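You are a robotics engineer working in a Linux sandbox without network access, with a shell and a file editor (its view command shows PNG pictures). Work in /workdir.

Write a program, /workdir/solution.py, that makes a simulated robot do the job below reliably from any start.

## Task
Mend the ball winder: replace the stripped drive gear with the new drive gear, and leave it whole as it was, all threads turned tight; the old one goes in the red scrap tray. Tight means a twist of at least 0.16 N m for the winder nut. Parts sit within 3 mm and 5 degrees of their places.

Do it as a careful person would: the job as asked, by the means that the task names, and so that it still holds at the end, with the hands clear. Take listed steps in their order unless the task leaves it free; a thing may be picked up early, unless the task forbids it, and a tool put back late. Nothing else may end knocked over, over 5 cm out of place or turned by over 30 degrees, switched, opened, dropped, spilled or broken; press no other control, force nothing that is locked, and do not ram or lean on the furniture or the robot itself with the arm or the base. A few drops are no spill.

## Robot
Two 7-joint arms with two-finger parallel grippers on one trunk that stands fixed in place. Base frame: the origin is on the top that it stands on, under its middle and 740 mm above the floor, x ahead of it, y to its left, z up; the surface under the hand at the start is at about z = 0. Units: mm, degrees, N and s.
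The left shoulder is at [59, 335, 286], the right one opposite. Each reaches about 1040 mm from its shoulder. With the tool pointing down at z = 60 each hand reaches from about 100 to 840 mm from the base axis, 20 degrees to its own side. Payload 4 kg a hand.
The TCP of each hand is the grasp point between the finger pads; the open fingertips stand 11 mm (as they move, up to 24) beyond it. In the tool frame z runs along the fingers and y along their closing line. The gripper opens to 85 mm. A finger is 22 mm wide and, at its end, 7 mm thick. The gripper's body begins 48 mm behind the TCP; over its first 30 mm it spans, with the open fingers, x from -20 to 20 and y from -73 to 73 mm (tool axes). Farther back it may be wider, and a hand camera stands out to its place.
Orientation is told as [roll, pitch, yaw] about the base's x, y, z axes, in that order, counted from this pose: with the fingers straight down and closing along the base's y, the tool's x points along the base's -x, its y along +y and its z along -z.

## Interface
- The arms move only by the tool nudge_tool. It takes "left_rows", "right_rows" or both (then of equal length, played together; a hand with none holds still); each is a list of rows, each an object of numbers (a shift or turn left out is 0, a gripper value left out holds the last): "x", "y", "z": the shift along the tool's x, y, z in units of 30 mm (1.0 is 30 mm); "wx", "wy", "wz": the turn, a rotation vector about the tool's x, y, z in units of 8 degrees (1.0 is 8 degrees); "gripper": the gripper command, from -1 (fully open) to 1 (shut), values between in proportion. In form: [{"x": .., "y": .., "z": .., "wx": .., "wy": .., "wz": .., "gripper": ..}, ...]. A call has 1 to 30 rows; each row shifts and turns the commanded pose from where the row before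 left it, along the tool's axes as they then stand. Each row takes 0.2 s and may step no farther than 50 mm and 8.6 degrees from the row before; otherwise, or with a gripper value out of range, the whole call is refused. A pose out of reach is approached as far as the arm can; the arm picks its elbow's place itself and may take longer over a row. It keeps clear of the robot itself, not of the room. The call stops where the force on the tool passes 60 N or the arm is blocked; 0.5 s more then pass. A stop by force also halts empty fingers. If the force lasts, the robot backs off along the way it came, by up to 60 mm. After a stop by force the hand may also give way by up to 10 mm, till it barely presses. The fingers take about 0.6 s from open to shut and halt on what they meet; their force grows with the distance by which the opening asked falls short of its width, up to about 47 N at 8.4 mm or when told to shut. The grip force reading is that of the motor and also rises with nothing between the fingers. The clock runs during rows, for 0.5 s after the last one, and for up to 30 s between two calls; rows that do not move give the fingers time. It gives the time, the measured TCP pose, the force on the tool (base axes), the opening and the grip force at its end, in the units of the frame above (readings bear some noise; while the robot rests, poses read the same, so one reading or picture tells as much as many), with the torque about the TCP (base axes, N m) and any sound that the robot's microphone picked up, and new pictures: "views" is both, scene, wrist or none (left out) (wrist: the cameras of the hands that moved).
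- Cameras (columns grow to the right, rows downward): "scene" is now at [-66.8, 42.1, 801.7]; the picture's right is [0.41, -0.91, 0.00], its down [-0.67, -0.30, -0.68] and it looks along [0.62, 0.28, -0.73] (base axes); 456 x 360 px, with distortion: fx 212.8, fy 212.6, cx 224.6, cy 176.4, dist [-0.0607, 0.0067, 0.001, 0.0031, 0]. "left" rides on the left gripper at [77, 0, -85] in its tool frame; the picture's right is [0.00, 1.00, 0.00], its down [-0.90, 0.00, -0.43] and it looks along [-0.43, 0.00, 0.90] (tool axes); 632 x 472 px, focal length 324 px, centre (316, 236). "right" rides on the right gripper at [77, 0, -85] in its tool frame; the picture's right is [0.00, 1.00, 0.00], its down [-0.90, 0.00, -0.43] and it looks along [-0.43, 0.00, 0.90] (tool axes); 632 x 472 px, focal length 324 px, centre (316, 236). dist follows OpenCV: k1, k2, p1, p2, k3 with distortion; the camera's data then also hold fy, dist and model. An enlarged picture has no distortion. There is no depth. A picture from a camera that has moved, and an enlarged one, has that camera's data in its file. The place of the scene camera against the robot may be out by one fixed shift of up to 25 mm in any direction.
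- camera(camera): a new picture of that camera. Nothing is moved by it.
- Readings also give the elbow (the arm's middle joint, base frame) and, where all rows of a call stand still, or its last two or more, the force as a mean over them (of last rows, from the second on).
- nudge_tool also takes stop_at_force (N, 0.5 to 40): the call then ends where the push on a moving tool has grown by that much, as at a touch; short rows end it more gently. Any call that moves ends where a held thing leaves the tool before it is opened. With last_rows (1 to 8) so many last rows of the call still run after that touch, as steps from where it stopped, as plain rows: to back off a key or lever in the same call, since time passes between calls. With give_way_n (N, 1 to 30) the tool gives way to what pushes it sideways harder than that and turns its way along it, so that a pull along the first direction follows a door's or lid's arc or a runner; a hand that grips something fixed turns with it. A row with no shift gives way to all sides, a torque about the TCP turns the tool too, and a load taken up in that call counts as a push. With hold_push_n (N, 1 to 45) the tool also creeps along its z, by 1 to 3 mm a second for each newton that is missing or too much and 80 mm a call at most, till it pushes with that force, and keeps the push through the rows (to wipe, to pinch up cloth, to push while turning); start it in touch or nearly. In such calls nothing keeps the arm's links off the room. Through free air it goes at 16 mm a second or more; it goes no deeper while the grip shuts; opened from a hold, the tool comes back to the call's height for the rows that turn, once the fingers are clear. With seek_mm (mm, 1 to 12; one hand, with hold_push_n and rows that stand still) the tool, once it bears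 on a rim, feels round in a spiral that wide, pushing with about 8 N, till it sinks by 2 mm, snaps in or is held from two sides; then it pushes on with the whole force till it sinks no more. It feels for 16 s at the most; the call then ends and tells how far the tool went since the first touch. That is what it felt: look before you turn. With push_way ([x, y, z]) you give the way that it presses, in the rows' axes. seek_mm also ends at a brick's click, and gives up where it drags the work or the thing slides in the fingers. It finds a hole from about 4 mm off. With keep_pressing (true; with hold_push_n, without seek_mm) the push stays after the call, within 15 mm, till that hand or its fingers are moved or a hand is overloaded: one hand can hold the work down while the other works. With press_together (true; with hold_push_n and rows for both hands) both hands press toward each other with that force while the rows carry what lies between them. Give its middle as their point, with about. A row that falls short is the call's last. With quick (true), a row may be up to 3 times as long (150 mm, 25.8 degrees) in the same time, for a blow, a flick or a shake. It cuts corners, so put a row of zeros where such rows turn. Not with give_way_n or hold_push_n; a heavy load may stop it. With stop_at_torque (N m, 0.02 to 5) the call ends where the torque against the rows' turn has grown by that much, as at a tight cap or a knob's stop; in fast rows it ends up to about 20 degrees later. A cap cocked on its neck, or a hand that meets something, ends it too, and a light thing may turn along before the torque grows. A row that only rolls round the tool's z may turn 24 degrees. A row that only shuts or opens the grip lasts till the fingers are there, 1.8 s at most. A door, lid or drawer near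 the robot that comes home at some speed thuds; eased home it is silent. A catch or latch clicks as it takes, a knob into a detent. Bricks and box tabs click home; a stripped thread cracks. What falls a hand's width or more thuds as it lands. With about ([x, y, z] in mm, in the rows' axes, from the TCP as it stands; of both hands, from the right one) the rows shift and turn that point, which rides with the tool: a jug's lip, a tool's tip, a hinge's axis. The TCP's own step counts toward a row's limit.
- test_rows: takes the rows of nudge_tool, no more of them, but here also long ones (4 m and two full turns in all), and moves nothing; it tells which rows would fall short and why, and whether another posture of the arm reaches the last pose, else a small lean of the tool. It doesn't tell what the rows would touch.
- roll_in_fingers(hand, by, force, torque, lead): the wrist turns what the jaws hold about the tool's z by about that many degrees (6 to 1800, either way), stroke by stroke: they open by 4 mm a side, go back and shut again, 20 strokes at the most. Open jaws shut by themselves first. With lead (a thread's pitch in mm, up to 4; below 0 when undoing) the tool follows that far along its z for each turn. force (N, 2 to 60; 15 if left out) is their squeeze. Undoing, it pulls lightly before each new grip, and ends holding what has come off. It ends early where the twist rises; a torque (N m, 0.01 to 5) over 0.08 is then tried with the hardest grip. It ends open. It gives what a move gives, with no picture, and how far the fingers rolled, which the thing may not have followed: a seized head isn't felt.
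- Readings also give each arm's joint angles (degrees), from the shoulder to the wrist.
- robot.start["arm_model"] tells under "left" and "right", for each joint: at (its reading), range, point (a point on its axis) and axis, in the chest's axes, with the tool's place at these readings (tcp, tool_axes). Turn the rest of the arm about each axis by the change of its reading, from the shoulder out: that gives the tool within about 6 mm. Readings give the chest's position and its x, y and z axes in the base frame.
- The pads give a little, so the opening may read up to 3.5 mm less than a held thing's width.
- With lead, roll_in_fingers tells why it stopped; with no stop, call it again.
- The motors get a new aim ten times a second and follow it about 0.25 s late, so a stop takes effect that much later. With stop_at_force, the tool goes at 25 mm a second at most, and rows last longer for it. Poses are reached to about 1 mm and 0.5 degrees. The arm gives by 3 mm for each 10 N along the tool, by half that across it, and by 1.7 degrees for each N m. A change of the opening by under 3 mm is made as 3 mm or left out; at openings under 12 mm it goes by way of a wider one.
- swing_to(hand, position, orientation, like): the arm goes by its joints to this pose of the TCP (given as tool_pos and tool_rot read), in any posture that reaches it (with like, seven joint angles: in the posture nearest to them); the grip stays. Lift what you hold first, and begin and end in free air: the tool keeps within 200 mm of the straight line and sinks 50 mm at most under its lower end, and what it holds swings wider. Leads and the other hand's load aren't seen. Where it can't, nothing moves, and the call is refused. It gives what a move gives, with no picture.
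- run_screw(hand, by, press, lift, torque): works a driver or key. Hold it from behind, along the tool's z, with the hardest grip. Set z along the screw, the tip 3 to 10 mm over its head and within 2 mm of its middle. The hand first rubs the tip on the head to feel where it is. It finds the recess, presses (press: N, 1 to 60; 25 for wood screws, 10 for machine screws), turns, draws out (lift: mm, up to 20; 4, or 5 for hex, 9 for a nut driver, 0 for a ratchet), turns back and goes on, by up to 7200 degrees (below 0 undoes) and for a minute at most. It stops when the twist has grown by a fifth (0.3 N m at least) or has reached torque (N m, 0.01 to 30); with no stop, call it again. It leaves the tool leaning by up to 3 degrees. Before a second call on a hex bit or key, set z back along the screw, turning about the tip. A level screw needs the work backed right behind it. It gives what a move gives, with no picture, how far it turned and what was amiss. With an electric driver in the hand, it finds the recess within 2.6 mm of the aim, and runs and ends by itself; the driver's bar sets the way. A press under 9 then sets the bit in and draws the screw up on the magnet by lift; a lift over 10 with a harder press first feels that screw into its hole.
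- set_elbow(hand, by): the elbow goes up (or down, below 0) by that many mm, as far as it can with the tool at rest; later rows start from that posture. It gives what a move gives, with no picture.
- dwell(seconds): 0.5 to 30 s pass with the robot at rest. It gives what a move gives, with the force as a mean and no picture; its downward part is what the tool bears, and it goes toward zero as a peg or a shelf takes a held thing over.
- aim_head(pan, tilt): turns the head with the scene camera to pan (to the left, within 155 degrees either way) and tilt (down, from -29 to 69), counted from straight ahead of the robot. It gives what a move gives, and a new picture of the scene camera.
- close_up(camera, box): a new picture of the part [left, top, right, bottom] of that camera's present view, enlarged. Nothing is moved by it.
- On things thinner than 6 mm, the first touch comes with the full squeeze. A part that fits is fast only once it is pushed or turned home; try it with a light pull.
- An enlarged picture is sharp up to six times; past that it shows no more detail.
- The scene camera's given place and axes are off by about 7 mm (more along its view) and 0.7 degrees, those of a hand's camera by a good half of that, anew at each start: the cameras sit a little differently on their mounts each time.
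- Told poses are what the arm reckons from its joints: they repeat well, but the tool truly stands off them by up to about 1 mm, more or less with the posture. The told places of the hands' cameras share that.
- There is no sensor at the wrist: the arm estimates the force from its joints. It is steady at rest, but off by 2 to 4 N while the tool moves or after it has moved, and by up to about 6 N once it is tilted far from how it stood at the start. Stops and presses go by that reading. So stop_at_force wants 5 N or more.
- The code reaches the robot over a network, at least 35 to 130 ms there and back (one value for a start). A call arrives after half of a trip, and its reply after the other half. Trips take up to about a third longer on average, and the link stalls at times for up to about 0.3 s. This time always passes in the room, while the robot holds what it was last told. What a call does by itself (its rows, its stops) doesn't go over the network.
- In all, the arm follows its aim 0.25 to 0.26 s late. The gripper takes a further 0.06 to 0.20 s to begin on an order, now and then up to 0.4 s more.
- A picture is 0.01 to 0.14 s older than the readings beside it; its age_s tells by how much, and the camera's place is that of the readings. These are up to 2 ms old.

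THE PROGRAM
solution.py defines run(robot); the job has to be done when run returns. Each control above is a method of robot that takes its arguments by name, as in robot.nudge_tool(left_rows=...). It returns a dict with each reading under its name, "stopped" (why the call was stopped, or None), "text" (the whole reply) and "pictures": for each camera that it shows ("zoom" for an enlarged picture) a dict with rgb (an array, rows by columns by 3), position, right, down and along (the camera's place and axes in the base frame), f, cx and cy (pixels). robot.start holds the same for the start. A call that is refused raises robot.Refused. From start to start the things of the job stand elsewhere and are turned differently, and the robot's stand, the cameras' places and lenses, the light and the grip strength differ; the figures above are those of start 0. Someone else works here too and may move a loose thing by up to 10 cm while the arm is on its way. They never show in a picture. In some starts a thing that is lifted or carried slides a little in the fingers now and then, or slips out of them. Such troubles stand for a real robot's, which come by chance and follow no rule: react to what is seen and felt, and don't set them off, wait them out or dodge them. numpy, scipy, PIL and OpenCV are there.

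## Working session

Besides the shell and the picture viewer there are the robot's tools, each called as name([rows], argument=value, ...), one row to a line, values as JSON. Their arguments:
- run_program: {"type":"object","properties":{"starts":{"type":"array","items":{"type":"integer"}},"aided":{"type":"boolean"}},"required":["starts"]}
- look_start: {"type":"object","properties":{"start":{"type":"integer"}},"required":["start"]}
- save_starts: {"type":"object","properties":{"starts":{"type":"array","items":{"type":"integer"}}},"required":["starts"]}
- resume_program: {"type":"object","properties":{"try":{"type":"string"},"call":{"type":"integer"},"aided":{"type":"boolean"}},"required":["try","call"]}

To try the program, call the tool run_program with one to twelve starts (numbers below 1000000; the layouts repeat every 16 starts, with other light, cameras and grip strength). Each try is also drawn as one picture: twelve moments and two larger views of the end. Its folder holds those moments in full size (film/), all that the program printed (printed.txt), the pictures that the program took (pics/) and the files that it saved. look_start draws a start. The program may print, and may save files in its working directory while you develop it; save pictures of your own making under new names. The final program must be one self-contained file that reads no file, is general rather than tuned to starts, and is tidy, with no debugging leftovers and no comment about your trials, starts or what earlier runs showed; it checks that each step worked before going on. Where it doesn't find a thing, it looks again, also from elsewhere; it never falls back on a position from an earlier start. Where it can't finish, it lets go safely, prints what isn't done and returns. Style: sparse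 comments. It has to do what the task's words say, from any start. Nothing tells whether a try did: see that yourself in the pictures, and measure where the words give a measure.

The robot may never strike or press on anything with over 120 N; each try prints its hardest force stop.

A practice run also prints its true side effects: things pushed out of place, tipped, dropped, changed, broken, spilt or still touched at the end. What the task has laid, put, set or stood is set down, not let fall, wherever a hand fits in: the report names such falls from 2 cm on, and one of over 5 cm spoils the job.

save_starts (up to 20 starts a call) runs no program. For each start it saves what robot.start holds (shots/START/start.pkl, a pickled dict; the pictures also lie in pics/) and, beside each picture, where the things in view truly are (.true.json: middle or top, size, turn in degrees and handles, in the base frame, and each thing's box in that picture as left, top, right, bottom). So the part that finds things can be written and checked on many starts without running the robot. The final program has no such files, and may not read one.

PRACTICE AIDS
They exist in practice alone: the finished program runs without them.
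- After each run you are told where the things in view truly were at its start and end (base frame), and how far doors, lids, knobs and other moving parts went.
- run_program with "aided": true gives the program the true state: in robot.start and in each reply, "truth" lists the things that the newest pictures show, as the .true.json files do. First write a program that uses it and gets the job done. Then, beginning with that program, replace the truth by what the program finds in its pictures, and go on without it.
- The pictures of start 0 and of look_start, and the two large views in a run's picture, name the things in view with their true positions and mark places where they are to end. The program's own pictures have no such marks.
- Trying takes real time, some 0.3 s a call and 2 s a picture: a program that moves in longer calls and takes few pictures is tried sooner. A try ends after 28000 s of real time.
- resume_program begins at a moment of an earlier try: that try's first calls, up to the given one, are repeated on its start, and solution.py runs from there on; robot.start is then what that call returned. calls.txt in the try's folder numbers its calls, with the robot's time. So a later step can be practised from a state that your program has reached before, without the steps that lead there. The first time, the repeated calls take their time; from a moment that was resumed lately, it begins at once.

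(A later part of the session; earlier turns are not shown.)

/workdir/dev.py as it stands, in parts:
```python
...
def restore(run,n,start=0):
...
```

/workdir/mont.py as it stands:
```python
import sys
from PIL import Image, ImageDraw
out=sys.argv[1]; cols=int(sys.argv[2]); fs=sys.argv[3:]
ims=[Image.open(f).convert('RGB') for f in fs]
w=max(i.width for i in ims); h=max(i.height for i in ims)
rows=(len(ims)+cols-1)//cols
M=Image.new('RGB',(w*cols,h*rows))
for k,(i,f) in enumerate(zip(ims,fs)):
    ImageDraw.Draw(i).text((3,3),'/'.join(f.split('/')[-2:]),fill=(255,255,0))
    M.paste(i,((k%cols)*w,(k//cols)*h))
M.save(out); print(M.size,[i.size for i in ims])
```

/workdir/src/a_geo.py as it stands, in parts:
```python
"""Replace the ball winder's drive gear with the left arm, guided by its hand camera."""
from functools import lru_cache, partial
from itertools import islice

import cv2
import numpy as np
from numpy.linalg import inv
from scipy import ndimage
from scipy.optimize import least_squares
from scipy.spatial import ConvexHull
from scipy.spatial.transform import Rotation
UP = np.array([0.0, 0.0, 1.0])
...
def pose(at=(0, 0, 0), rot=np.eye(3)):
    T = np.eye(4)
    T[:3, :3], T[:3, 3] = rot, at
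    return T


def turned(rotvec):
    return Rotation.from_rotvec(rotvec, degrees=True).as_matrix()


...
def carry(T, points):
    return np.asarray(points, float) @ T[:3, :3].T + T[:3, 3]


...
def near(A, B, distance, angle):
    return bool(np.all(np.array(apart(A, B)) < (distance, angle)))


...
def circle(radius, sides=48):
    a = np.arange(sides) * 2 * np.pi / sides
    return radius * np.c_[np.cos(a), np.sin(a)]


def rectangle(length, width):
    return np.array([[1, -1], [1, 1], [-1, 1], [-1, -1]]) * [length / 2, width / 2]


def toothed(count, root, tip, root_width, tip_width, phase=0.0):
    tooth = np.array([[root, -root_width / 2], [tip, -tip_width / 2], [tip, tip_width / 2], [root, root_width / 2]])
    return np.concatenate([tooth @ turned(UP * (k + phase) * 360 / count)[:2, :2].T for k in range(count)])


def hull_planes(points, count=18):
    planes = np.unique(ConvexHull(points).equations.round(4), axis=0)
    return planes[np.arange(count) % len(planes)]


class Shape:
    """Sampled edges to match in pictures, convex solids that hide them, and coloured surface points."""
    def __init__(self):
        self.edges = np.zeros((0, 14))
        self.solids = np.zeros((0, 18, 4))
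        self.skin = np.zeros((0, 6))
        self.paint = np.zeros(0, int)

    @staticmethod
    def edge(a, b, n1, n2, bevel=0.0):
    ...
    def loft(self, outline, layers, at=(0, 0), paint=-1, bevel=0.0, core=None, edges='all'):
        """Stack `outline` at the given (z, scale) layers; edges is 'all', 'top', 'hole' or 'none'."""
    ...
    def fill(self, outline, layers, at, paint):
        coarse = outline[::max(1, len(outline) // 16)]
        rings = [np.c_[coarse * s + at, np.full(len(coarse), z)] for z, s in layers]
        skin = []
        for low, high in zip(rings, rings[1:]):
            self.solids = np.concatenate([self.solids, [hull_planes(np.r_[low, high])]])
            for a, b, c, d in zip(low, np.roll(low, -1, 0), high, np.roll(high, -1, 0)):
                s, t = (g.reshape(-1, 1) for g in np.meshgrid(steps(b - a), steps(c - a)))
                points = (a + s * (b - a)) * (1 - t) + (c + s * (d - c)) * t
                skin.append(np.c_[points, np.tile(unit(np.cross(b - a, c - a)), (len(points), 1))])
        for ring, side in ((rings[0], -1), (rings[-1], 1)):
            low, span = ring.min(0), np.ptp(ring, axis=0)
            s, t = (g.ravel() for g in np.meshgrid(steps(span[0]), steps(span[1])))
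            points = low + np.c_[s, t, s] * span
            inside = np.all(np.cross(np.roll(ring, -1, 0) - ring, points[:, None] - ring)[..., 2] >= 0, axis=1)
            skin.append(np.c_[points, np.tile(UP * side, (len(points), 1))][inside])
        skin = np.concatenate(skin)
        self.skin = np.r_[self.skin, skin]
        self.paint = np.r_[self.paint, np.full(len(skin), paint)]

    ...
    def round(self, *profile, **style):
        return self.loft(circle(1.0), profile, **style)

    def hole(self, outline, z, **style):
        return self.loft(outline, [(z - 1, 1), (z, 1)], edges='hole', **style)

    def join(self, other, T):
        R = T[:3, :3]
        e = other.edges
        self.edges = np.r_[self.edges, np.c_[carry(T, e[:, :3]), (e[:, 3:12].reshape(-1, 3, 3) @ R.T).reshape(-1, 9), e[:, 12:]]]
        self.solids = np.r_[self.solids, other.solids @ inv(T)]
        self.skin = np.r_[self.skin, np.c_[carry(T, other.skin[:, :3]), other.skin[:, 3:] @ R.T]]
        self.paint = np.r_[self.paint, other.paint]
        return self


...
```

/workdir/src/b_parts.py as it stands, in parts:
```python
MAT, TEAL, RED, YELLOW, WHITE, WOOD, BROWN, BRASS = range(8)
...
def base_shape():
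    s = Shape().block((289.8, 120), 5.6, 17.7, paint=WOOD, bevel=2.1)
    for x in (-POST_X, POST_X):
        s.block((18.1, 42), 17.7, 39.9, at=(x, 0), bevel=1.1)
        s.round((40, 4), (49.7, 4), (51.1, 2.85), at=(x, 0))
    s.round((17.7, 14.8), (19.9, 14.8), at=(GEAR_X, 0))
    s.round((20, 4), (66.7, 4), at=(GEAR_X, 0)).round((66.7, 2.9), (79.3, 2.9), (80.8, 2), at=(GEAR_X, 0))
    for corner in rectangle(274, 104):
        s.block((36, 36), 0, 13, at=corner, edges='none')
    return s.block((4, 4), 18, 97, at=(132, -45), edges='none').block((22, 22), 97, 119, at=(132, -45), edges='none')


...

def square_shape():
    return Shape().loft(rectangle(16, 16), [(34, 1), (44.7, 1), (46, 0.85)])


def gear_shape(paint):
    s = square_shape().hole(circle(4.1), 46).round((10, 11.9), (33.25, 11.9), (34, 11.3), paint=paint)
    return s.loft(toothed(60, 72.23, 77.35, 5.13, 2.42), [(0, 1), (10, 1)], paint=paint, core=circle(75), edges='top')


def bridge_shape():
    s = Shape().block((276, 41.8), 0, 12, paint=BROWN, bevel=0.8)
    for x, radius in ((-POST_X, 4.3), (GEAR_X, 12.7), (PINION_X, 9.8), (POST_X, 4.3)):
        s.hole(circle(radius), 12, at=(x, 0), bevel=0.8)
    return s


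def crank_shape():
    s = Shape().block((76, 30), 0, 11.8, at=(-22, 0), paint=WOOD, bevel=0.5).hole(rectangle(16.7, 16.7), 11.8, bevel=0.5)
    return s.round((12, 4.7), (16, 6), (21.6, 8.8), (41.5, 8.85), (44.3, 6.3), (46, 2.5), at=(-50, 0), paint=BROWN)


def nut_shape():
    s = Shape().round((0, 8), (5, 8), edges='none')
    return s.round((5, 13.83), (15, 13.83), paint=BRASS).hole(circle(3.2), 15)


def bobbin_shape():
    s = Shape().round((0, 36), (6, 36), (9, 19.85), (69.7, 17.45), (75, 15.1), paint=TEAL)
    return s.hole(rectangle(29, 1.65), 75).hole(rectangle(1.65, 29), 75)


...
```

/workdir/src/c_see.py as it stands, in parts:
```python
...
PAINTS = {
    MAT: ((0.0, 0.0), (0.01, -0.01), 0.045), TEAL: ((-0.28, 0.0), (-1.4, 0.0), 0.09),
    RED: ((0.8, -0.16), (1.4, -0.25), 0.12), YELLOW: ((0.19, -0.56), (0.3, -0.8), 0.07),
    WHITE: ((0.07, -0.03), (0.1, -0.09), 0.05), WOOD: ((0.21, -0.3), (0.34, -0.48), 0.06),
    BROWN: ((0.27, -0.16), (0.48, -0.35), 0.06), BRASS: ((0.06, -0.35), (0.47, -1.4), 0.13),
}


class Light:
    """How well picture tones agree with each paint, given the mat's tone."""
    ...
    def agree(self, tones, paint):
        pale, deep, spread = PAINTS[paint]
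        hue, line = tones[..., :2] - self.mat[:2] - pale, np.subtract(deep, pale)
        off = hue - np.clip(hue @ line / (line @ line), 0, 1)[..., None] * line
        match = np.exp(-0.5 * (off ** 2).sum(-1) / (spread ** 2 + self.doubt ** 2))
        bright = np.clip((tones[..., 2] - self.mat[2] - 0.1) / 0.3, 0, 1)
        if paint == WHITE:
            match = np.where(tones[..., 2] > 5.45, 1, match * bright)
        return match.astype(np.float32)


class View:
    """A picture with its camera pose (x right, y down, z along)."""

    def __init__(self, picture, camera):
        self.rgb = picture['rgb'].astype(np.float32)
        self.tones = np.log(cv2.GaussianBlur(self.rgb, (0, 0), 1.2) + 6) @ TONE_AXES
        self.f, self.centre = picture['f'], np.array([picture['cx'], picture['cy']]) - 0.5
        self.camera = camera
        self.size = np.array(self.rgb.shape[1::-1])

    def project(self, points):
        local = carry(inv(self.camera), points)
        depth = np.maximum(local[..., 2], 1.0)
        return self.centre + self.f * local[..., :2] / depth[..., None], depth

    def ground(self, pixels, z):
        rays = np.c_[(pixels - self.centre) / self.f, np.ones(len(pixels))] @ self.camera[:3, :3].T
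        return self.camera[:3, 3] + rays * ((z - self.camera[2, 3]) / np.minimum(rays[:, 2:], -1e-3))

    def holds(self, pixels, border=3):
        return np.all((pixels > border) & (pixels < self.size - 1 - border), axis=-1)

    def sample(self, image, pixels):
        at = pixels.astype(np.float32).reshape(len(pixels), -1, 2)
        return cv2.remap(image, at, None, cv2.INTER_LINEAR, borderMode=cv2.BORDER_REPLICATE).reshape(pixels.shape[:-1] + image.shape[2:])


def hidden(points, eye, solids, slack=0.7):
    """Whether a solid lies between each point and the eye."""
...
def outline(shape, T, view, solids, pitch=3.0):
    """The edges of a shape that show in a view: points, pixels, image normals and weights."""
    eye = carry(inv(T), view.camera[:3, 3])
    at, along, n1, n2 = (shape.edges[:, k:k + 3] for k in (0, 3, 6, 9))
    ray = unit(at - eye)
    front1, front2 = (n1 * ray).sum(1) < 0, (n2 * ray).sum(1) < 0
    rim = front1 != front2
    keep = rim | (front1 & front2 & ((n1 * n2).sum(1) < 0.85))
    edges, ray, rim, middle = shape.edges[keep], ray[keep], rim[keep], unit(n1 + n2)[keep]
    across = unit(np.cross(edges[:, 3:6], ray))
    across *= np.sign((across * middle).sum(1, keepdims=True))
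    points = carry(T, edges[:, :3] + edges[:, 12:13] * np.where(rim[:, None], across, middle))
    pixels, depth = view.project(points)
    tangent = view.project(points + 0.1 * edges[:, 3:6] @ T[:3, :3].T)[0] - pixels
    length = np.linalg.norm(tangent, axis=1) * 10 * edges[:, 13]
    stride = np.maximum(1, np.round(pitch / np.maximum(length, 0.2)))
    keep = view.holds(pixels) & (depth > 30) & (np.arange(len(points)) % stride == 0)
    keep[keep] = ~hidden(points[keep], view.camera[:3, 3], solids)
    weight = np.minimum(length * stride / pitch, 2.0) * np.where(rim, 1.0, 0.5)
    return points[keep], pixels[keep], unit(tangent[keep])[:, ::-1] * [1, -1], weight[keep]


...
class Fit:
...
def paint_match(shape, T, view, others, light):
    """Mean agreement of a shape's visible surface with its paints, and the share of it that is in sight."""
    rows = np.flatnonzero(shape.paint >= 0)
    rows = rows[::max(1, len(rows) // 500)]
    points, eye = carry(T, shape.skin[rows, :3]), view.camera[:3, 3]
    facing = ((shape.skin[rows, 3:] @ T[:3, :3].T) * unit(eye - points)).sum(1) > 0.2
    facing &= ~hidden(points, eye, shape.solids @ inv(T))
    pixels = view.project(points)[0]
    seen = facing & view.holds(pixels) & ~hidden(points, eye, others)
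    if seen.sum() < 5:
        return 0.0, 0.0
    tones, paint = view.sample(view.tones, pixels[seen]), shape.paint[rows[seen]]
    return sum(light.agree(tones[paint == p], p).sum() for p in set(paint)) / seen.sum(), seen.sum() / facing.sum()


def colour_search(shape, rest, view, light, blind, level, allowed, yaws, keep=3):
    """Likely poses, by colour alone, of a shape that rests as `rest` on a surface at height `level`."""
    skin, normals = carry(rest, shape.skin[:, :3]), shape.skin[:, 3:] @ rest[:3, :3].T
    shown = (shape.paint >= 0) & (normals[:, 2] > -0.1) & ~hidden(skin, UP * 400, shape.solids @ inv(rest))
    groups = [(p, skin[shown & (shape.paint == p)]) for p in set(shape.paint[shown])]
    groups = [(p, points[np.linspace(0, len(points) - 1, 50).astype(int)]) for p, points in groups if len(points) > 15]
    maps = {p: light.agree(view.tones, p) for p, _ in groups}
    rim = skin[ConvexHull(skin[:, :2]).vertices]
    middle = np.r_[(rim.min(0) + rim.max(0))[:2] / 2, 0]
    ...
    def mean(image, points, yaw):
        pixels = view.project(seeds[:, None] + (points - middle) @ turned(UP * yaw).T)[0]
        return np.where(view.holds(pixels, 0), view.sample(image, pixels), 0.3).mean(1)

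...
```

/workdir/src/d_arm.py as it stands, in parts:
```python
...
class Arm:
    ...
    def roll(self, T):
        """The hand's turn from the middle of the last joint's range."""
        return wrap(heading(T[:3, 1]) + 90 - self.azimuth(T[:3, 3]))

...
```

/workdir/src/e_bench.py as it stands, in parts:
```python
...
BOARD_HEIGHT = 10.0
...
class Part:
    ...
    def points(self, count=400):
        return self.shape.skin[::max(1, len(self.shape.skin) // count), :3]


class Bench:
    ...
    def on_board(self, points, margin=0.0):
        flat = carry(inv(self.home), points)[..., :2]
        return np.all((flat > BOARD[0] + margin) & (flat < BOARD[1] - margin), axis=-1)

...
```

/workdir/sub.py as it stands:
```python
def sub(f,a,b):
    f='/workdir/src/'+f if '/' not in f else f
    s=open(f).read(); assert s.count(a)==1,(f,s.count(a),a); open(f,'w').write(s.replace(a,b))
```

```bash
cd /workdir && grep -v "conv \|search\|winder True" runs/020_start5/printed.txt | cut -c1-150 | sed -n '60,215p'
```

```text
 202.8       moved True to z 85.4 err [-0.21 -0.25 -0.99] 0.28 F [0.7, -0.3, -0.2]
 203.8       moved True to z 79.4 err [-0.21  0.05  0.81] 0.14 F [0.3, 0.1, 0.4]
 207.4       moved True to z 114.1 err [ 0.6   0.2  -0.24] 0.00 F [-0.7, 0.1, -2.6]
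 207.4 PARK crank
 212.1 LOOK L17 [-20.35 190.34  39.44] roll 19 slack 190 cpu 6.6
 212.1    held crank True 0.73 change [ 0.1  -0.23 -0.01] [-0.47  0.05  0.71] ERR [-0.7  -0.43 -1.1 ] yaw -0.1 tilt 1
 214.2    lower gap -0.4 F [0.2, -0.1, 1.2] lateral [ 0.43 -0.41]
 214.2    release width 30.0
 218.6 LOOK L18 [-19.5  189.5   68.24] roll 19 slack 184 cpu 6.7
 218.6    measure crank True [ -3.86 189.57  -0.27   0.     0.03   0.53] ERR [-0.33  0.08 -0.6 ] yaw 0.6 tilt 0
 218.6 TAKE_OFF bridge
 218.6 PICK bridge
 219.9    plan bridge lean 0 rolls 35 37 end [-245.  150.    0.    0.    0.    0.]
 223.3 LOOK L19 [ -1.76   0.47 105.04] roll 34 slack 75 cpu 6.9
 223.3    measure bridge True [-0.45  0.41 39.92 -0.04  0.01 -0.04] ERR [-0.25  0.65 -0.42] yaw -0.0 tilt 0
 225.5       moved True to z 70.3 err [-0.26  0.1  -0.31] 0.24 F [0.5, 0.2, 0.8]
 226.5       moved True to z 64.3 err [0.44 0.2  0.79] 0.32 F [-0.5, -0.3, 1.8]
 231.7       moved True to z 117.4 err [ 0.    0.4  -2.34] 0.00 F [0.8, -0.3, -2.2]
 231.7 PARK bridge
 237.4 LOOK L20 [-244.89  150.14   39.94] roll 37 slack 368 cpu 7.1
 237.4    held bridge True 0.67 change [-0.24 -0.05  0.01] [-0.22  0.23 -0.44] ERR [-0.81  0.08 -0.48] yaw -0.0 tilt 0
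 239.7    lower gap 0.3 F [0.5, 0.3, 2.5] lateral [-0.07 -0.17]
 239.7    release width 42.0
 244.3 LOOK L21 [-244.75  150.28   65.94] roll 37 slack 362 cpu 7.2
 244.3    measure bridge True [-245.15  150.1    -0.39   -0.01    0.17    0.01] ERR [-0.39  0.25 -0.73] yaw 0.0 tilt 0
 244.3 PICK stripped drive gear
 245.4    plan stripped drive gear lean 0 rolls -9 11 end [-289.85    0.82    4.      0.      0.      0.01]
 248.7 LOOK L22 [-30.61  -0.5   96.44] roll -8 slack 99 cpu 7.4
 248.7    measure stripped drive gear True [-30.45   0.02  19.84  -0.1   -0.06  -0.02] ERR [-0.57  0.27 -0.49] yaw 0.0 tilt 0
 251.0       moved True to z 62.5 err [ 0.72  0.5  -0.06] 0.33 F [0.6, 0.6, 1.8]
 252.0       moved True to z 56.5 err [-0.28 -0.8   0.74] 0.32 F [-0.1, -0.2, 1.6]
 256.8       moved True to z 129.4 err [-0.5 -0.5 -0.5] 0.00 F [0.2, 0.5, -5.2]
 256.8 DISCARD stripped drive gear
 262.2 LOOK L23 [-290.68   -0.02   67.54] roll 11 slack 286 cpu 7.7
 262.2    held stripped drive gear True 0.76 change [ 0.08 -0.11  0.  ] [ 0.    0.13 -0.52] ERR [-0.94  0.27 -0.67] yaw 0.0 tilt 0
 262.2    measure scrap tray True [-290.14    0.33   -0.22    0.12   -0.07    0.07] ERR [-0.04  0.32 -0.56] yaw 0.1 tilt 0
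 265.2    lower gap 0.2 F [-0.3, 0.4, -1.3] lateral [0.02 0.01]
 265.2    release width 24.0
 269.4 LOOK L24 [-290.4     1.4    82.54] roll 11 slack 283 cpu 7.8
 269.4    measure stripped drive gear True [-289.7     0.24    4.02   -0.02   -0.03   -0.01] ERR [-0.3  -0.44 -0.32] yaw 0.0 tilt 0
 269.4 PUT_ON new drive gear
 269.4 PICK new drive gear
 270.4    plan new drive gear lean 35 rolls 17 -9 end [-30.62   0.08  20.02  -0.01  -0.07 -89.75]
 275.8 LOOK L25 [228.62 101.06  77.54] roll 18 slack 93 cpu 8.1
 275.8    square [18 15 12  8  6  6  6  6  7 10 12 16 21 22 64]
 275.8    measure new drive gear True [238.86 100.57   0.29  -0.06  -0.06  -4.85] ERR [-0.04 -0.81 -0.05] yaw 0.2 tilt 0
 275.8    plan new drive gear lean 35 rolls -16 7 end [-30.62   0.08  20.02  -0.05  -0.04   0.25]
 279.5 LOOK L26 [230.33 107.14  78.94] roll -16 slack 97 cpu 8.5
 279.5    square [11  9 10 13 14 17 21 61 18 18 15 13 10 11  8]
 279.5    measure new drive gear True [238.93 100.87   0.04  -0.09  -0.09  -4.82] ERR [ 0.01 -0.5  -0.29] yaw 0.2 tilt 0
 282.7       moved True to z 44.6 err [ 0.22 -1.01  0.42] 0.09 F [-0.1, -0.6, -0.1]
 283.7       moved True to z 38.6 err [-0.18  1.39  0.12] 0.09 F [0.6, -0.4, 1.4]
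 286.0       moved True to z 50.3 err [-0.3  0.5  0.4] 0.09 F [0.7, 0.3, -3.9]
 286.0 INSTALL new drive gear
 292.5 LOOK L27 [-39.44   5.66 134.54] roll 6 slack 286 cpu 8.9
 292.5    square [ 7  9  8 11 16 19 21 69 21 19 15  9  9  9 10]
 292.5    held new drive gear True 0.71 change [-0.08 -0.11  0.12] [-0.06  0.11  0.1 ] ERR [-0.05 -0.19 -0.27] yaw -0.2 tilt 0
 294.1       moved True to z 124.5 err [ 0.17  0.77 -0.68] 0.15 F [0.5, 0.1, -0.3]
 295.0       moved True to z 121.0 err [ 0.67 -0.03  0.22] 0.41 F [0.5, 0.2, -0.8]
 296.8    lower gap -1.0 F [0.0, -0.1, -0.8] lateral [-0.44  0.09]
 301.2    lower gap 0.3 F [0.5, 1.9, 1.5] lateral [-0.24 -0.08]
 301.2    release width 23.2
 306.2 LOOK L28 [-39.94   5.31  98.64] roll 7 slack 295 cpu 9.2
 306.2    square [ 9  9  8 13 16 20 18 66 19 18 13 11  7  7  8]
 306.2    measure new drive gear True [-30.72   0.07  19.94  -0.05  -0.04  -0.03] ERR [-0.13 -0.41 -0.39] yaw 0.0 tilt 0
 306.2 PUT_ON bridge
 306.2 PICK bridge
 307.9    plan bridge lean 0 rolls 37 34 end [-0.71  0.09 39.99 -0.01 -0.01 -0.11]
 311.0 LOOK L29 [-244.96  150.35   64.44] roll 37 slack 361 cpu 9.6
 311.0    measure bridge True [-245.26  149.99   -0.39   -0.02    0.24   -0.03] ERR [-0.49  0.13 -0.73] yaw 0.0 tilt 0
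 313.3       moved True to z 30.0 err [-0.51 -0.01  0.2 ] 0.13 F [-0.1, 0.4, 0.5]
 314.3       moved True to z 24.0 err [ 0.49  0.09 -0.4 ] 0.10 F [-0.3, 0.1, 0.8]
 316.9       moved True to z 35.6 err [0.3 0.2 0.3] 0.14 F [-0.5, 0.8, -3.3]
 316.9 INSTALL bridge
 322.4 LOOK L30 [ -0.48  -0.52 118.74] roll 34 slack 71 cpu 9.8
 322.4    held bridge True 0.76 change [-0.05  0.14 -0.02] [ 0.08  0.08 -0.32] ERR [-0.72 -0.39 -0.3 ] yaw 0.5 tilt 0
 325.8       moved True to z 83.1 err [-0.09 -0.51  1.2 ] 0.24 F [-0.6, 0.2, -1.7]
 326.7       moved True to z 79.6 err [-0.39  0.19 -1.  ] 0.53 F [-1.0, 0.3, -1.1]
 328.3    lower gap -1.3 F [-0.1, 0.6, -1.6] lateral [ 0.38 -0.02]
 329.9    lower gap 0.2 F [0.2, -0.6, -0.2] lateral [-0.09 -0.3 ]
 329.9    release width 42.0
 335.1 LOOK L31 [ -0.7   -0.17 104.14] roll 35 slack 74 cpu 9.9
 335.1    measure bridge True [-0.89  0.04 39.75 -0.14  0.1   0.08] ERR [ 0.03 -0.42 -0.59] yaw 0.1 tilt 0
 335.1 PUT_ON crank
 335.1 PICK crank
 337.1    plan crank lean 0 rolls 20 37 end [-30.76   0.08  53.89   0.     0.03   0.13]
 339.8 LOOK L32 [-18.02 190.13  65.64] roll 19 slack 182 cpu 10.1
 339.8    measure crank True [ -4.16 189.44  -0.28   0.01   0.07   0.49] ERR [-0.62 -0.04 -0.59] yaw 0.5 tilt 0
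 342.0       moved True to z 31.5 err [-0.8  -0.23 -0.45] 0.33 F [0.2, 0.3, 0.3]
 343.0       moved True to z 25.5 err [ 0.1   0.07 -0.25] 0.21 F [0.0, 0.3, 1.4]
 345.5       moved True to z 37.5 err [1.  0.6 0.6] 0.10 F [0.4, -0.4, -2.0]
 345.5 INSTALL crank
 349.8 LOOK L33 [-45.31  -0.2  116.64] roll 37 slack 106 cpu 10.3
 349.8    held crank True 0.66 change [ 0.08 -0.82  0.02] [-0.77  0.08  1.08] ERR [-0.57 -0.13 -1.26] yaw 0.5 tilt 0
 351.6       moved True to z 116.6 err [-0.36  0.15  0.1 ] 0.45 F [1.0, 0.3, -0.7]
 353.1       moved True to z 98.2 err [ 0.34 -0.35 -0.29] 0.26 F [-0.4, -1.3, 1.1]
 353.9       moved True to z 94.7 err [-0.66 -0.45 -0.49] 0.40 F [-0.7, -0.3, 1.4]
 355.5    lower gap 2.8 F [-2.1, -0.6, 5.1] lateral [ 1.25 -0.56]
 357.7 LOOK L34 [-43.9    0.08  99.14] roll 37 slack 115 cpu 11.2
 357.7    held crank True 0.65 change [0.12 0.18 0.1 ] [ 0.16  0.02 -0.21] ERR [-0.42  0.16 -1.73] yaw -0.1 tilt 1
 359.2       moved True to z 97.8 err [-0.16 -0.03  0.1 ] 0.23 F [0.8, -0.6, -0.5]
 359.9       moved True to z 94.3 err [-0.06  0.27  0.  ] 0.37 F [0.4, -0.7, -0.7]
 361.7    lower gap -1.2 F [0.4, -0.4, -0.4] lateral [-0.33 -0.34]
 363.3    lower gap -0.6 F [-1.4, 0.0, -0.3] lateral [-0.12  0.2 ]
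 363.3    release width 30.0
 367.7 LOOK L35 [-44.47   0.22 120.94] roll 37 slack 109 cpu 11.4
 367.7    measure crank True [-30.32   0.22  53.88  -0.04  -1.91   0.44] ERR [ 0.16 -0.45 -1.2 ] yaw 0.5 tilt 2
 367.7 PUT_ON nut
 367.7 PICK nut
 369.4    plan nut lean 0 rolls -4 6 end [-30.43   0.02  73.26   0.01  -0.03   0.21]
 373.0 LOOK L36 [-35.25 119.93  67.74] roll -3 slack 171 cpu 11.8
 373.0    measure nut True [-34.67 119.43   0.4    0.     0.03  -0.15] ERR [ 0.09  0.14 -0.43] yaw 17.9 tilt 0
 375.2       moved True to z 33.3 err [-0.37 -0.37 -0.5 ] 0.12 F [0.7, 0.0, 0.5]
 376.2       moved True to z 27.3 err [-0.17 -0.37  0.5 ] 0.12 F [0.3, 0.0, 0.1]
 378.9       moved True to z 39.9 err [ 0.5 -0.1 -0.3] 0.10 F [0.2, -0.6, -2.9]
 378.9 INSTALL nut
 383.1 LOOK L37 [-30.18   0.78 118.94] roll 6 slack 95 cpu 12.0
 383.1    held nut True 0.64 change [ 0.05 -0.4   0.  ] [-0.61  0.1   0.8 ] ERR [-1.41  0.41 -1.24] yaw 17.4 tilt 0
 385.0       moved True to z 114.9 err [ 0.21 -0.06  0.27] 0.17 F [-0.9, -0.7, -0.3]
 385.8       moved True to z 111.4 err [-0.69 -0.16 -0.83] 0.10 F [-0.9, -0.1, -0.5]
 387.3    lower gap 2.6 F [-2.7, -0.2, 4.9] lateral [0.25 0.04]
 389.6 LOOK L38 [-29.33  -0.21 116.74] roll 6 slack 96 cpu 12.7
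 389.6    held nut True 0.62 change [ 0.01 -0.06  0.01] [-0.03  0.01  0.01] ERR [-1.19  0.07 -0.44] yaw 18.0 tilt 0
 390.9       moved True to z 115.0 err [ 0.2  -0.07  0.48] 0.21 F [-0.6, 1.0, -1.8]
 391.7       moved True to z 111.5 err [-0.8   0.13 -0.62] 0.11 F [0.2, 1.5, -0.9]
 393.3    lower gap 3.0 F [-0.3, 1.4, 4.7] lateral [ 0.55 -0.21]
 395.5 LOOK L39 [-30.25   0.14 115.14] roll 6 slack 98 cpu 13.0
 395.5    held nut True 0.62 change [ 0.02 -0.07  0.01] [-0.05 -0.01  0.02] ERR [-0.65  0.44 -1.06] yaw 17.4 tilt 1
 396.7       moved True to z 111.6 err [ 0.42 -0.49  0.07] 0.10 F [-0.5, 0.1, 0.2]
 398.5    lower gap 3.1 F [-1.7, -0.9, 6.2] lateral [ 0.59 -0.03]
 400.8 LOOK L40 [-28.98   0.42 115.14] roll 6 slack 98 cpu 13.3
 400.8    held nut True 0.62 change [-0.01  0.05 -0.  ] [ 0.01 -0.01  0.02] ERR [-0.75  0.72 -1.08] yaw 17.9 tilt 1
 402.0       moved True to z 115.1 err [-0.24  0.16  0.9 ] 0.09 F [0.6, 0.5, -1.1]
 402.8       moved True to z 114.9 err [-0.34  0.16 -0.57] 0.09 F [0.4, 0.4, -0.5]
 403.5       moved True to z 111.4 err [ 0.46 -0.64 -0.27] 0.10 F [0.3, 0.7, 0.0]
 405.1    lower gap -0.9 F [-0.2, -0.3, 0.2] lateral [-0.02  0.57]
 406.3    lower gap -1.1 F [-0.5, -0.2, -0.6] lateral [0.15 0.29]
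 406.3    release width 27.2
 410.5 LOOK L41 [-30.89  -0.07 142.94] roll 6 slack 89 cpu 13.6
 410.5    measure nut True [-30.74   0.06  73.37   0.01   0.39   0.3 ] ERR [-0.08 -0.44 -0.47] yaw 17.3 tilt 0
 414.0 LOOK L42 [-30.61  -0.21 137.14] roll 37 slack 91 cpu 13.9
 414.0    nut height 6.35
 414.0 SPIN 18
 417.4       moved True to z 106.1 err [-0.25 -0.14 -0.3 ] 0.10 F [-0.2, -0.2, -0.4]
 418.4       moved True to z 100.1 err [-0.05  0.06  0.2 ] 0.14 F [-0.7, 0.6, -0.7]
 504.2 LOOK L43 [-30.25   0.14 135.54] roll 36 slack 90 cpu 14.3
 504.2    nut height 0.25
 507.7       moved True to z 100.1 err [ 0.42 -0.95 -0.2 ] 0.21 F [0.4, 0.0, 0.9]
 508.6       moved True to z 94.1 err [ 0.02 -0.25  0.7 ] 0.60 F [0.8, -0.5, 0.1]
 522.8    STOP the twist at the wrist rose to the torque asked for  F [-0.7, 0.2, -0.4] g 41.5 37.0 []
 534.2    STOP the twist at the wrist rose to the torque asked for  F [-0.1, 0.2, -0.1] g 41.5 1.0 []
 538.2 LOOK L44 [-29.26   0.42 129.94] roll 37 slack 92 cpu 14.7
 538.2    nut height 0.12
 538.2 PUT_ON bobbin
 538.2 PICK bobbin
 539.7    plan bobbin lean 25 rolls -11 1 end [69.96  0.06 53.96  0.03 -0.01 -0.14]
```

View /workdir/runs/020_start5/film.png

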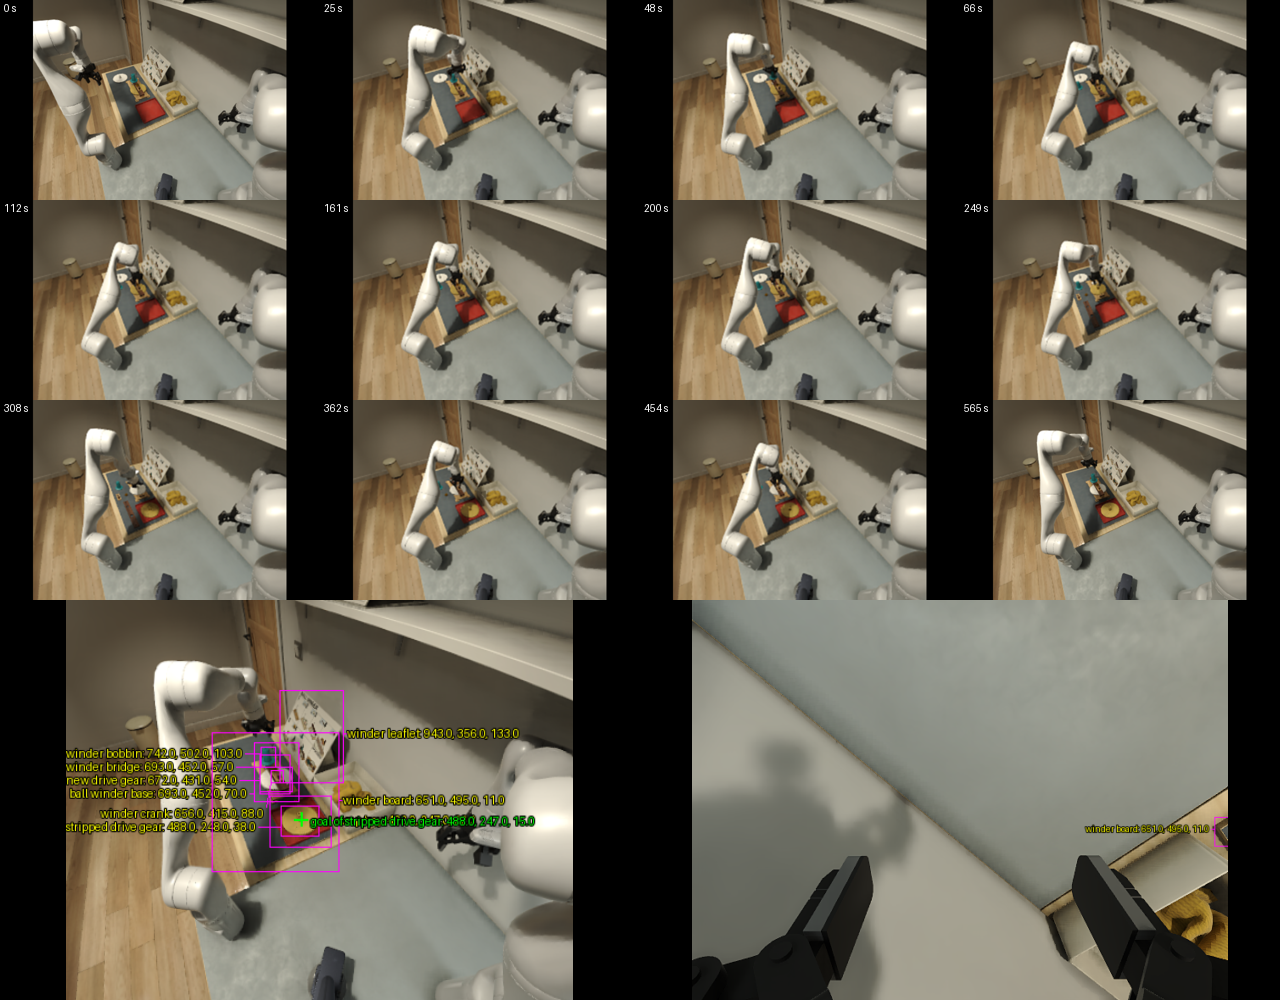

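```bash
cd /workdir && cp -r src src_v1
python3 - <<'E'
exec(open('/workdir/sub.py').read())
sub('a_geo.py','''"""Replace the ball winder's drive gear with the left arm, guided by its hand camera."""
from functools import lru_cache, partial
from itertools import islice

import cv2
import numpy as np
from numpy.linalg import inv
from scipy import ndimage
''','''"""Replace the ball winder's drive gear with the left arm, guided by its hand camera."""
from collections import namedtuple
from functools import lru_cache, partial
from itertools import islice

import cv2
import numpy as np
from numpy.linalg import inv
from scipy import fft, ndimage
''')
sub('a_geo.py','''        self.paint = np.zeros(0, int)
''','''        self.paint = np.zeros(0, int)
        self.hulls = []
''')
sub('a_geo.py','''[hull_planes(np.r_[low, high])]])
''','''[hull_planes(np.r_[low, high])]])
            self.hulls.append((np.r_[low, high], paint))
''')
sub('a_geo.py','''    def hole(self, outline, z, **style):
        return self.loft(outline, [(z - 1, 1), (z, 1)], edges='hole', **style)
''','''    def hole(self, outline, z, at=(0, 0), bevel=0.0):
        return self.loft(outline, [(z - 1, 1), (z, 1)], at, bevel=bevel, edges='hole')

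    def bore(self, outline, z, at=(0, 0), bevel=0.0):
        """A hole from height z right through to the underside."""
        keep = ~encloses(outline + at, self.skin[:, :2])
        self.skin, self.paint = self.skin[keep], self.paint[keep]
        underside = Shape().hole(outline, 0, bevel=bevel)
        return self.hole(outline, z, at, bevel).join(underside, pose((*at, 0), turned((180, 0, 0))))
''')
sub('a_geo.py','''            inside = np.all(np.cross(np.roll(ring, -1, 0) - ring, points[:, None] - ring)[..., 2] >= 0, axis=1)
            skin.append(np.c_[points, np.tile(UP * side, (len(points), 1))][inside])
''','''            skin.append(np.c_[points, np.tile(UP * side, (len(points), 1))][encloses(ring, points)])
''')
sub('a_geo.py','''def hull_planes(''','''def encloses(polygon, points):
    sides, rays = np.roll(polygon, -1, 0) - polygon, points[:, None] - polygon
    return np.all(sides[:, 0] * rays[..., 1] >= sides[:, 1] * rays[..., 0], axis=1)


def hull_planes(''')
sub('a_geo.py','''        self.paint = np.r_[self.paint, other.paint]
''','''        self.paint = np.r_[self.paint, other.paint]
        self.hulls += [(carry(T, points), paint) for points, paint in other.hulls]
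''')
sub('b_parts.py','''at=(x, 0), bevel=1.1)''','''at=(x, 0), paint=WOOD, bevel=1.1)''')
sub('b_parts.py','''def square_shape():
    return Shape().loft(rectangle(16, 16), [(34, 1), (44.7, 1), (46, 0.85)])
''','''def square_shape(paint):
    return Shape().loft(rectangle(16, 16), [(34, 1), (44.7, 1), (46, 0.85)], paint=paint)
''')
sub('b_parts.py','''    s = square_shape().hole(circle(4.1), 46).round((10, 11.9), (33.25, 11.9), (34, 11.3), paint=paint)
    return s.loft(toothed(60, 72.23, 77.35, 5.13, 2.42), [(0, 1), (10, 1)], paint=paint, core=circle(75), edges='top')
''','''    s = square_shape(paint).round((10, 11.9), (33.25, 11.9), (34, 11.3), paint=paint)
    s.loft(toothed(60, 72.23, 77.35, 5.13, 2.42), [(0, 1), (10, 1)], paint=paint, core=circle(75), edges='top')
    return s.bore(circle(4.1), 46)
''')
sub('b_parts.py',"s.hole(circle(radius), 12, at=(x, 0), bevel=0.8)","s.bore(circle(radius), 12, at=(x, 0), bevel=0.8)")
sub('b_parts.py',".hole(rectangle(16.7, 16.7), 11.8, bevel=0.5)",".bore(rectangle(16.7, 16.7), 11.8, bevel=0.5)")
sub('b_parts.py','''    s = Shape().round((0, 8), (5, 8), edges='none')
    return s.round((5, 13.83), (15, 13.83), paint=BRASS).hole(circle(3.2), 15)
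''','''    return Shape().round((0, 8), (5, 8), paint=BRASS).round((5, 13.83), (15, 13.83), paint=BRASS).bore(circle(3.2), 15)
''')
sub('b_parts.py','''    return s.hole(rectangle(29, 1.65), 75).hole(rectangle(1.65, 29), 75)
''','''    return s.hole(rectangle(29, 1.65), 75).hole(rectangle(1.65, 29), 75).bore(rectangle(10.8, 10.8), 35)
''')
E
python3 mont.py /tmp/m.png 2 runs/020_start5/L036.jpg runs/020_start5/L037.jpg runs/020_start5/L027.jpg runs/020_start5/L033.jpg; python3 -c "
import cv2; im=cv2.imread('/tmp/m.png'); cv2.imwrite('/tmp/m.png',cv2.resize(im,None,fx=.75,fy=.75,interpolation=cv2.INTER_AREA))"
```

```text
(2528, 944) [(1264, 472), (1264, 472), (1264, 472), (1264, 472)]
```

View /tmp/m.png

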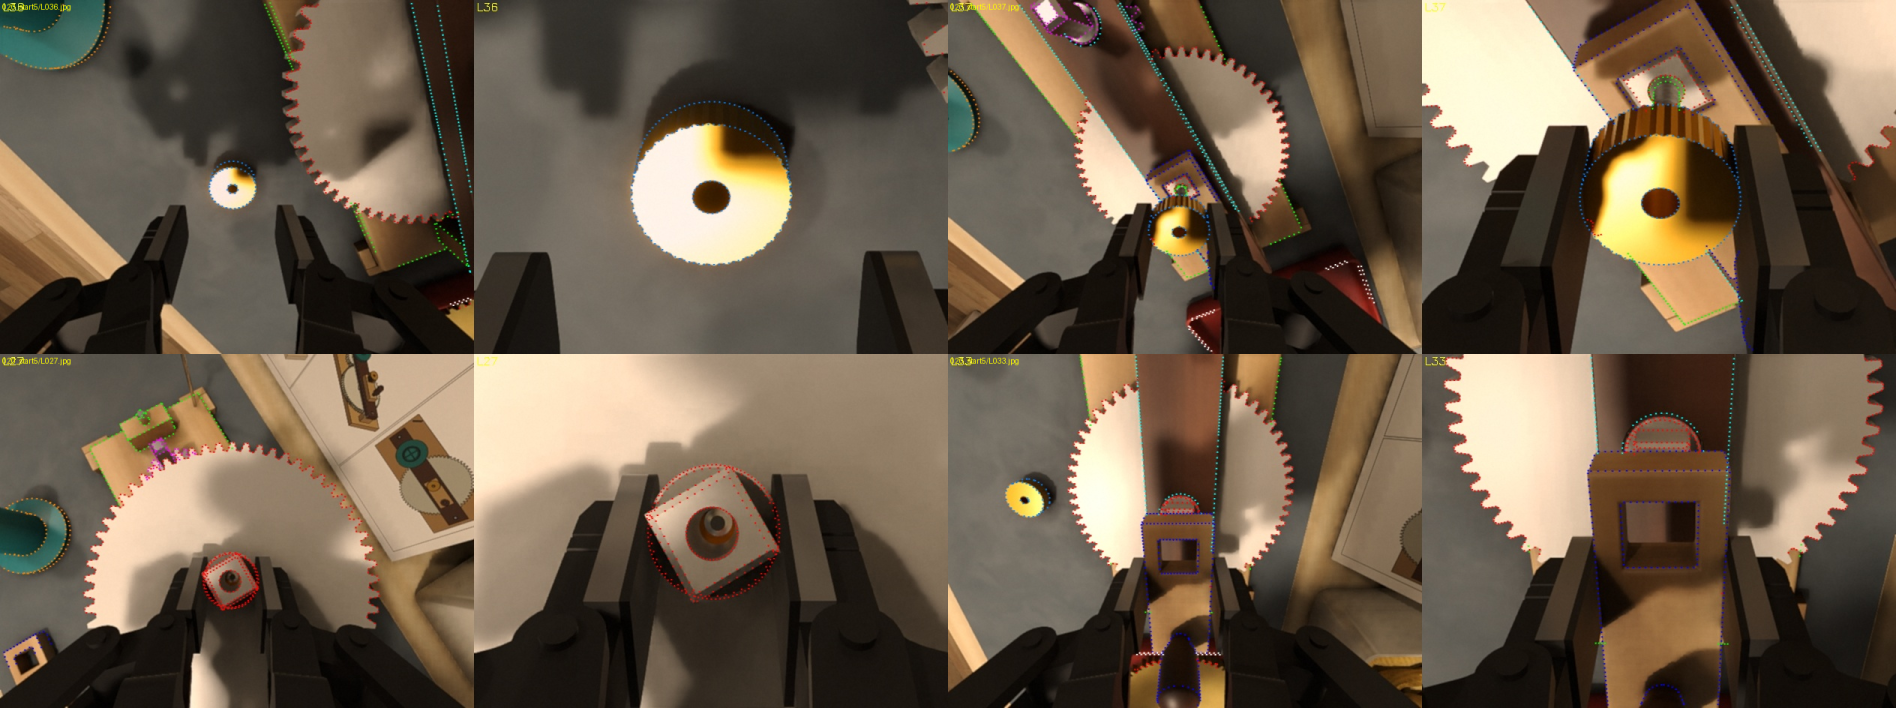

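```bash
cd /workdir && python3 - <<'E'
exec(open('/workdir/sub.py').read())
sub('c_see.py','''        bright = np.clip((tones[..., 2] - self.mat[2] - 0.1) / 0.3, 0, 1)
        if paint == WHITE:
            match = np.where(tones[..., 2] > 5.45, 1, match * bright)
        return match.astype(np.float32)
''','''        bright = np.clip((tones[..., 2] - self.mat[2] - 0.1) / 0.3, 0, 1)
        match = match * {WHITE: bright, MAT: 1 - bright ** 3}.get(paint, 1)
        if paint in (WHITE, BRASS):
            match = np.where(tones[..., 2] > GLARE, 1, match)
        return match.astype(np.float32)
''')
sub('c_see.py','''    BROWN: ((0.27, -0.16), (0.48, -0.35), 0.06), BRASS: ((0.06, -0.35), (0.47, -1.4), 0.13),
}
''','''    BROWN: ((0.27, -0.16), (0.48, -0.35), 0.06), BRASS: ((0.06, -0.35), (0.47, -1.4), 0.13),
}
GLARE = 5.45
NO_SOLIDS = np.zeros((0, 18, 4))
''')
sub('c_see.py','''    """A picture with its camera pose (x right, y down, z along)."""

    def __init__(self, picture, camera):
''','''    """A picture with its camera pose (x right, y down, z along) and the solids of the hand in it."""

    def __init__(self, picture, camera, hand=NO_SOLIDS):
''')
sub('c_see.py',"        self.camera = camera\n","        self.camera, self.hand = camera, hand\n")
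sub('c_see.py','''    def ground(self, pixels, z):
        rays = np.c_[(pixels - self.centre) / self.f, np.ones(len(pixels))] @ self.camera[:3, :3].T
        return self.camera[:3, 3] + rays * ((z - self.camera[2, 3]) / np.minimum(rays[:, 2:], -1e-3))
''','''    def ground(self, pixels, z):
        rays = np.c_[(pixels - self.centre) / self.f, np.ones(len(pixels))] @ self.camera[:3, :3].T
        return self.camera[:3, 3] + rays * ((z - self.camera[2, 3]) / np.minimum(rays[:, 2:], -1e-3))

    def hides(self, points, solids):
        return hidden(points, self.camera[:3, 3], np.r_[self.hand, solids])
''')
sub('c_see.py',"~hidden(points[keep], view.camera[:3, 3], solids)","~view.hides(points[keep], solids)")
sub('c_see.py',"& ~hidden(points, eye, others)","& ~view.hides(points, others)")
s=open('src/c_see.py').read()
i=s.index("def colour_search")
open('/tmp/old_colour_search.py','w').write(s[i:])
s=s[:i]+'''class Clues:
    """Coarse maps of the colours and edges in a view that the known things do not account for."""

    SHRINK = 4

    def __init__(self, view, light, paints, known, on_board):
        self.view, self.paints = view, paints
        self.size = view.size // self.SHRINK
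        self.padded = tuple(fft.next_fast_len(int(n * 1.3)) for n in self.size[::-1])
        cells = (np.mgrid[:self.size[1], :self.size[0]][::-1].reshape(2, -1).T + 0.5) * self.SHRINK - 0.5
        ground = view.ground(cells, BOARD_HEIGHT)
        free = (~view.hides(ground, NO_SOLIDS) & on_board(ground)).reshape(self.size[::-1])
        free = ndimage.minimum_filter(free, 3)
        expected = self.render(known, np.eye(4), np.zeros(2), self.size[::-1])
        agree = {paint: self.shrunk(light.agree(view.tones, paint)) for paint in PAINTS}
        usual = np.max([ndimage.maximum_filter(expected == paint, 3) * agree.get(paint, 0.7) for paint in (-1, *PAINTS)], axis=0)
        novel = 1 - np.maximum(usual, 0.8 * agree[MAT])
        maps = [free * (agree[paint] * novel - (1 - agree[paint]) * (0.7 - 0.4 * usual)) for paint in paints]

        smooth = cv2.GaussianBlur(view.rgb, (0, 0), 1.2)
        slopes = cv2.Sobel(smooth, cv2.CV_32F, 1, 0, scale=1 / 8) + 1j * cv2.Sobel(smooth, cv2.CV_32F, 0, 1, scale=1 / 8)
        doubled = (slopes ** 2).sum(2)
        doubled /= np.abs(doubled) + (2.0 + 0.03 * smooth.mean(2)) ** 2
        drawn = np.zeros(self.size[::-1], bool)
        drawn[tuple((outline(known, np.eye(4), view, known.solids, 2)[1] // self.SHRINK).astype(int).T[::-1])] = True
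        fresh = free * (1 - 0.8 * ndimage.maximum_filter(drawn, 3))
        for channel in (doubled.real, doubled.imag):
            edges = self.shrunk(channel) * fresh
            maps.append(ndimage.gaussian_filter(edges, 0.7) + ndimage.gaussian_filter(edges, 2))
        self.spectra = fft.rfft2(np.array(maps, np.float32), self.padded)

    def shrunk(self, image):
        return cv2.resize(np.ascontiguousarray(image), tuple(self.size), interpolation=cv2.INTER_AREA)

    def render(self, shape, T, origin, size):
        canvas = np.full(size, -2, np.int32)
        for points, paint in sorted(((carry(T, points), paint) for points, paint in shape.hulls), key=lambda hull: hull[0][:, 2].mean()):
            cells = np.clip((self.view.project(points)[0] + 0.5) / self.SHRINK - 0.5 - origin, -2000, 2000)
            cv2.fillConvexPoly(canvas, cv2.convexHull((cells * 16).astype(np.int32)), int(paint), shift=4)
        return canvas

    def cells(self, points):
        """Indices into a response for these points; those out of sight get its last, empty entry."""
        pixels = self.view.project(points)[0]
        columns, rows = (pixels // self.SHRINK).astype(int).T
        return np.where(self.view.holds(pixels), rows * self.padded[1] + columns, -1)

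    def response(self, shape, T, middle):
        """How well the shape, looking as it does at T, suits the picture with its middle at each cell."""
        pixel, depth = self.view.project(middle)
        centre = np.array(self.padded[::-1]) // 2
        origin = (pixel + 0.5) / self.SHRINK - 0.5 - centre
        canvas = self.render(shape, T, origin, self.padded)
        _, pixels, normals, weight = outline(shape, T, self.view, shape.solids @ inv(T), self.SHRINK)
        spots = tuple((np.round((pixels + 0.5) / self.SHRINK - 0.5 - origin).astype(int) % self.padded[::-1]).T[::-1])
        strokes = np.zeros(self.padded, complex)
        np.add.at(strokes, spots, weight * (normals @ [1, 1j]) ** 2)
        side = np.sqrt(np.sort(np.ptp(shape.skin[:, :3], axis=0))[1:].prod()) * self.view.f / depth / self.SHRINK
        kernels = [(canvas == paint) / side ** 2 for paint in self.paints] + [strokes.real / (3 * side), strokes.imag / (3 * side)]
        spectra = fft.rfft2(np.roll(np.array(kernels, np.float32), -centre[::-1], (1, 2)))
        return np.append(fft.irfft2((self.spectra * spectra.conj()).sum(0), self.padded), 0)


def attitudes(step, max_tilt, period):
    """Rotations about `step` degrees apart, tilted up to `max_tilt`, with yaws within `period`."""
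    found = []
    for tilt in np.linspace(0, max_tilt, 1 + round(max_tilt / step)):
        for way in np.linspace(0, 360, max(1, round(360 / step * np.sin(np.radians(tilt)))), endpoint=False):
            lean = turned(turned(UP * way)[:, 0] * tilt)
            found += [lean @ turned(UP * yaw) for yaw in np.linspace(0, period, max(1, round(period / step)), endpoint=False)]
    return found


def sweep(shape, clues, rotations, step, places, around, keep):
    """Likely poses of a shape, best first, out of these rotations with its middle at any of these places.

    Without heights, the places lie on the board and the shape stands on it.
    """
    points = shape.skin[:, :3]
    middle, size = (points.min(0) + points.max(0)) / 2, np.ptp(points, axis=0).max()
    cells = [clue.cells(places) for clue in clues]

    def best_place(rot, at):
        T = pose(at - rot @ middle, rot)
        scores = sum(clue.response(shape, T, at)[index] for clue, index in zip(clues, cells))
        foot = places[:, 2] + ((points - middle) @ rot[2]).min()
        k = np.argmax(np.where(foot > BOARD_HEIGHT - 5, scores, -np.inf))
        return scores[k] / len(clues), rot, places[k]

    def distinct(found):
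        chosen = []
        for score, rot, at in sorted(found, key=lambda item: -item[0]):
            if len(chosen) < keep and not any(near(pose(at, rot), pose(c[2], c[1]), size / 5, 1.2 * step) for c in chosen):
                chosen.append((score, rot, at))
        return chosen

    found = distinct(best_place(rot, around) for rot in rotations)
    axes = np.eye(3) if any(rot[2, 2] < 0.999 for rot in rotations) else UP[None]
    for turn in (step / 2, step / 4):
        found = distinct(max((best_place(turned(axis * turn) @ rot, at) for axis in (0 * UP, *axes, *-axes)), key=lambda item: item[0])
                         for _, rot, at in found)
    return [(score, pose(at - rot @ middle, rot)) for score, rot, at in found]
'''
open('src/c_see.py','w').write(s)
E
grep -n "blind\|blockers\|colour_search" src/*.py
```

```text
src/e_bench.py:50:    def blockers(self, *left_out):
src/e_bench.py:110:    def blind(self, view):
src/e_bench.py:114:        solids = self.blockers(*(p for p in self.parts if p is not self.held))
src/e_bench.py:124:        guesses = colour_search(shape, np.eye(4), view, self.light, self.blind(view), BOARD_HEIGHT,
src/e_bench.py:127:            found = best_fit(shape, [T for _, T in guesses], [view], self.blockers(*members), (12, 12, 15, 0.5, 0.5, 5), 14)
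src/e_bench.py:164:        found = fit(shape, self.home, views, self.blockers(*members), (1.2, 1.2, 0.5, 0.08, 0.08, 0.3), 3.5, start=self.base.T)
src/e_bench.py:179:        return best_fit(part.shape, starts, views, self.blockers(part), spread, reach)
src/e_bench.py:182:        paint, share = paint_match(part.shape, found.T, views[0], self.blockers(part), self.light)
src/e_bench.py:187:        others, scores = self.blockers(part), []
src/e_bench.py:214:        guesses = colour_search(part.shape, np.eye(4), views[0], self.light, self.blind(views[0]), self.home[2, 3],
src/e_bench.py:229:        others, before = self.blockers(part), part.T
src/e_bench.py:251:        seen = view.holds(pixels) & self.on_board(points, 4) & ~hidden(points, view.camera[:3, 3], self.blockers(), -2)
src/f_job.py:92:        shots = [(views[0], views[0].camera, b.blockers(*b.parts))]
src/f_job.py:98:                shots.append((views[0], views[0].camera @ inv(b.correction), b.blockers(*b.parts)))
```

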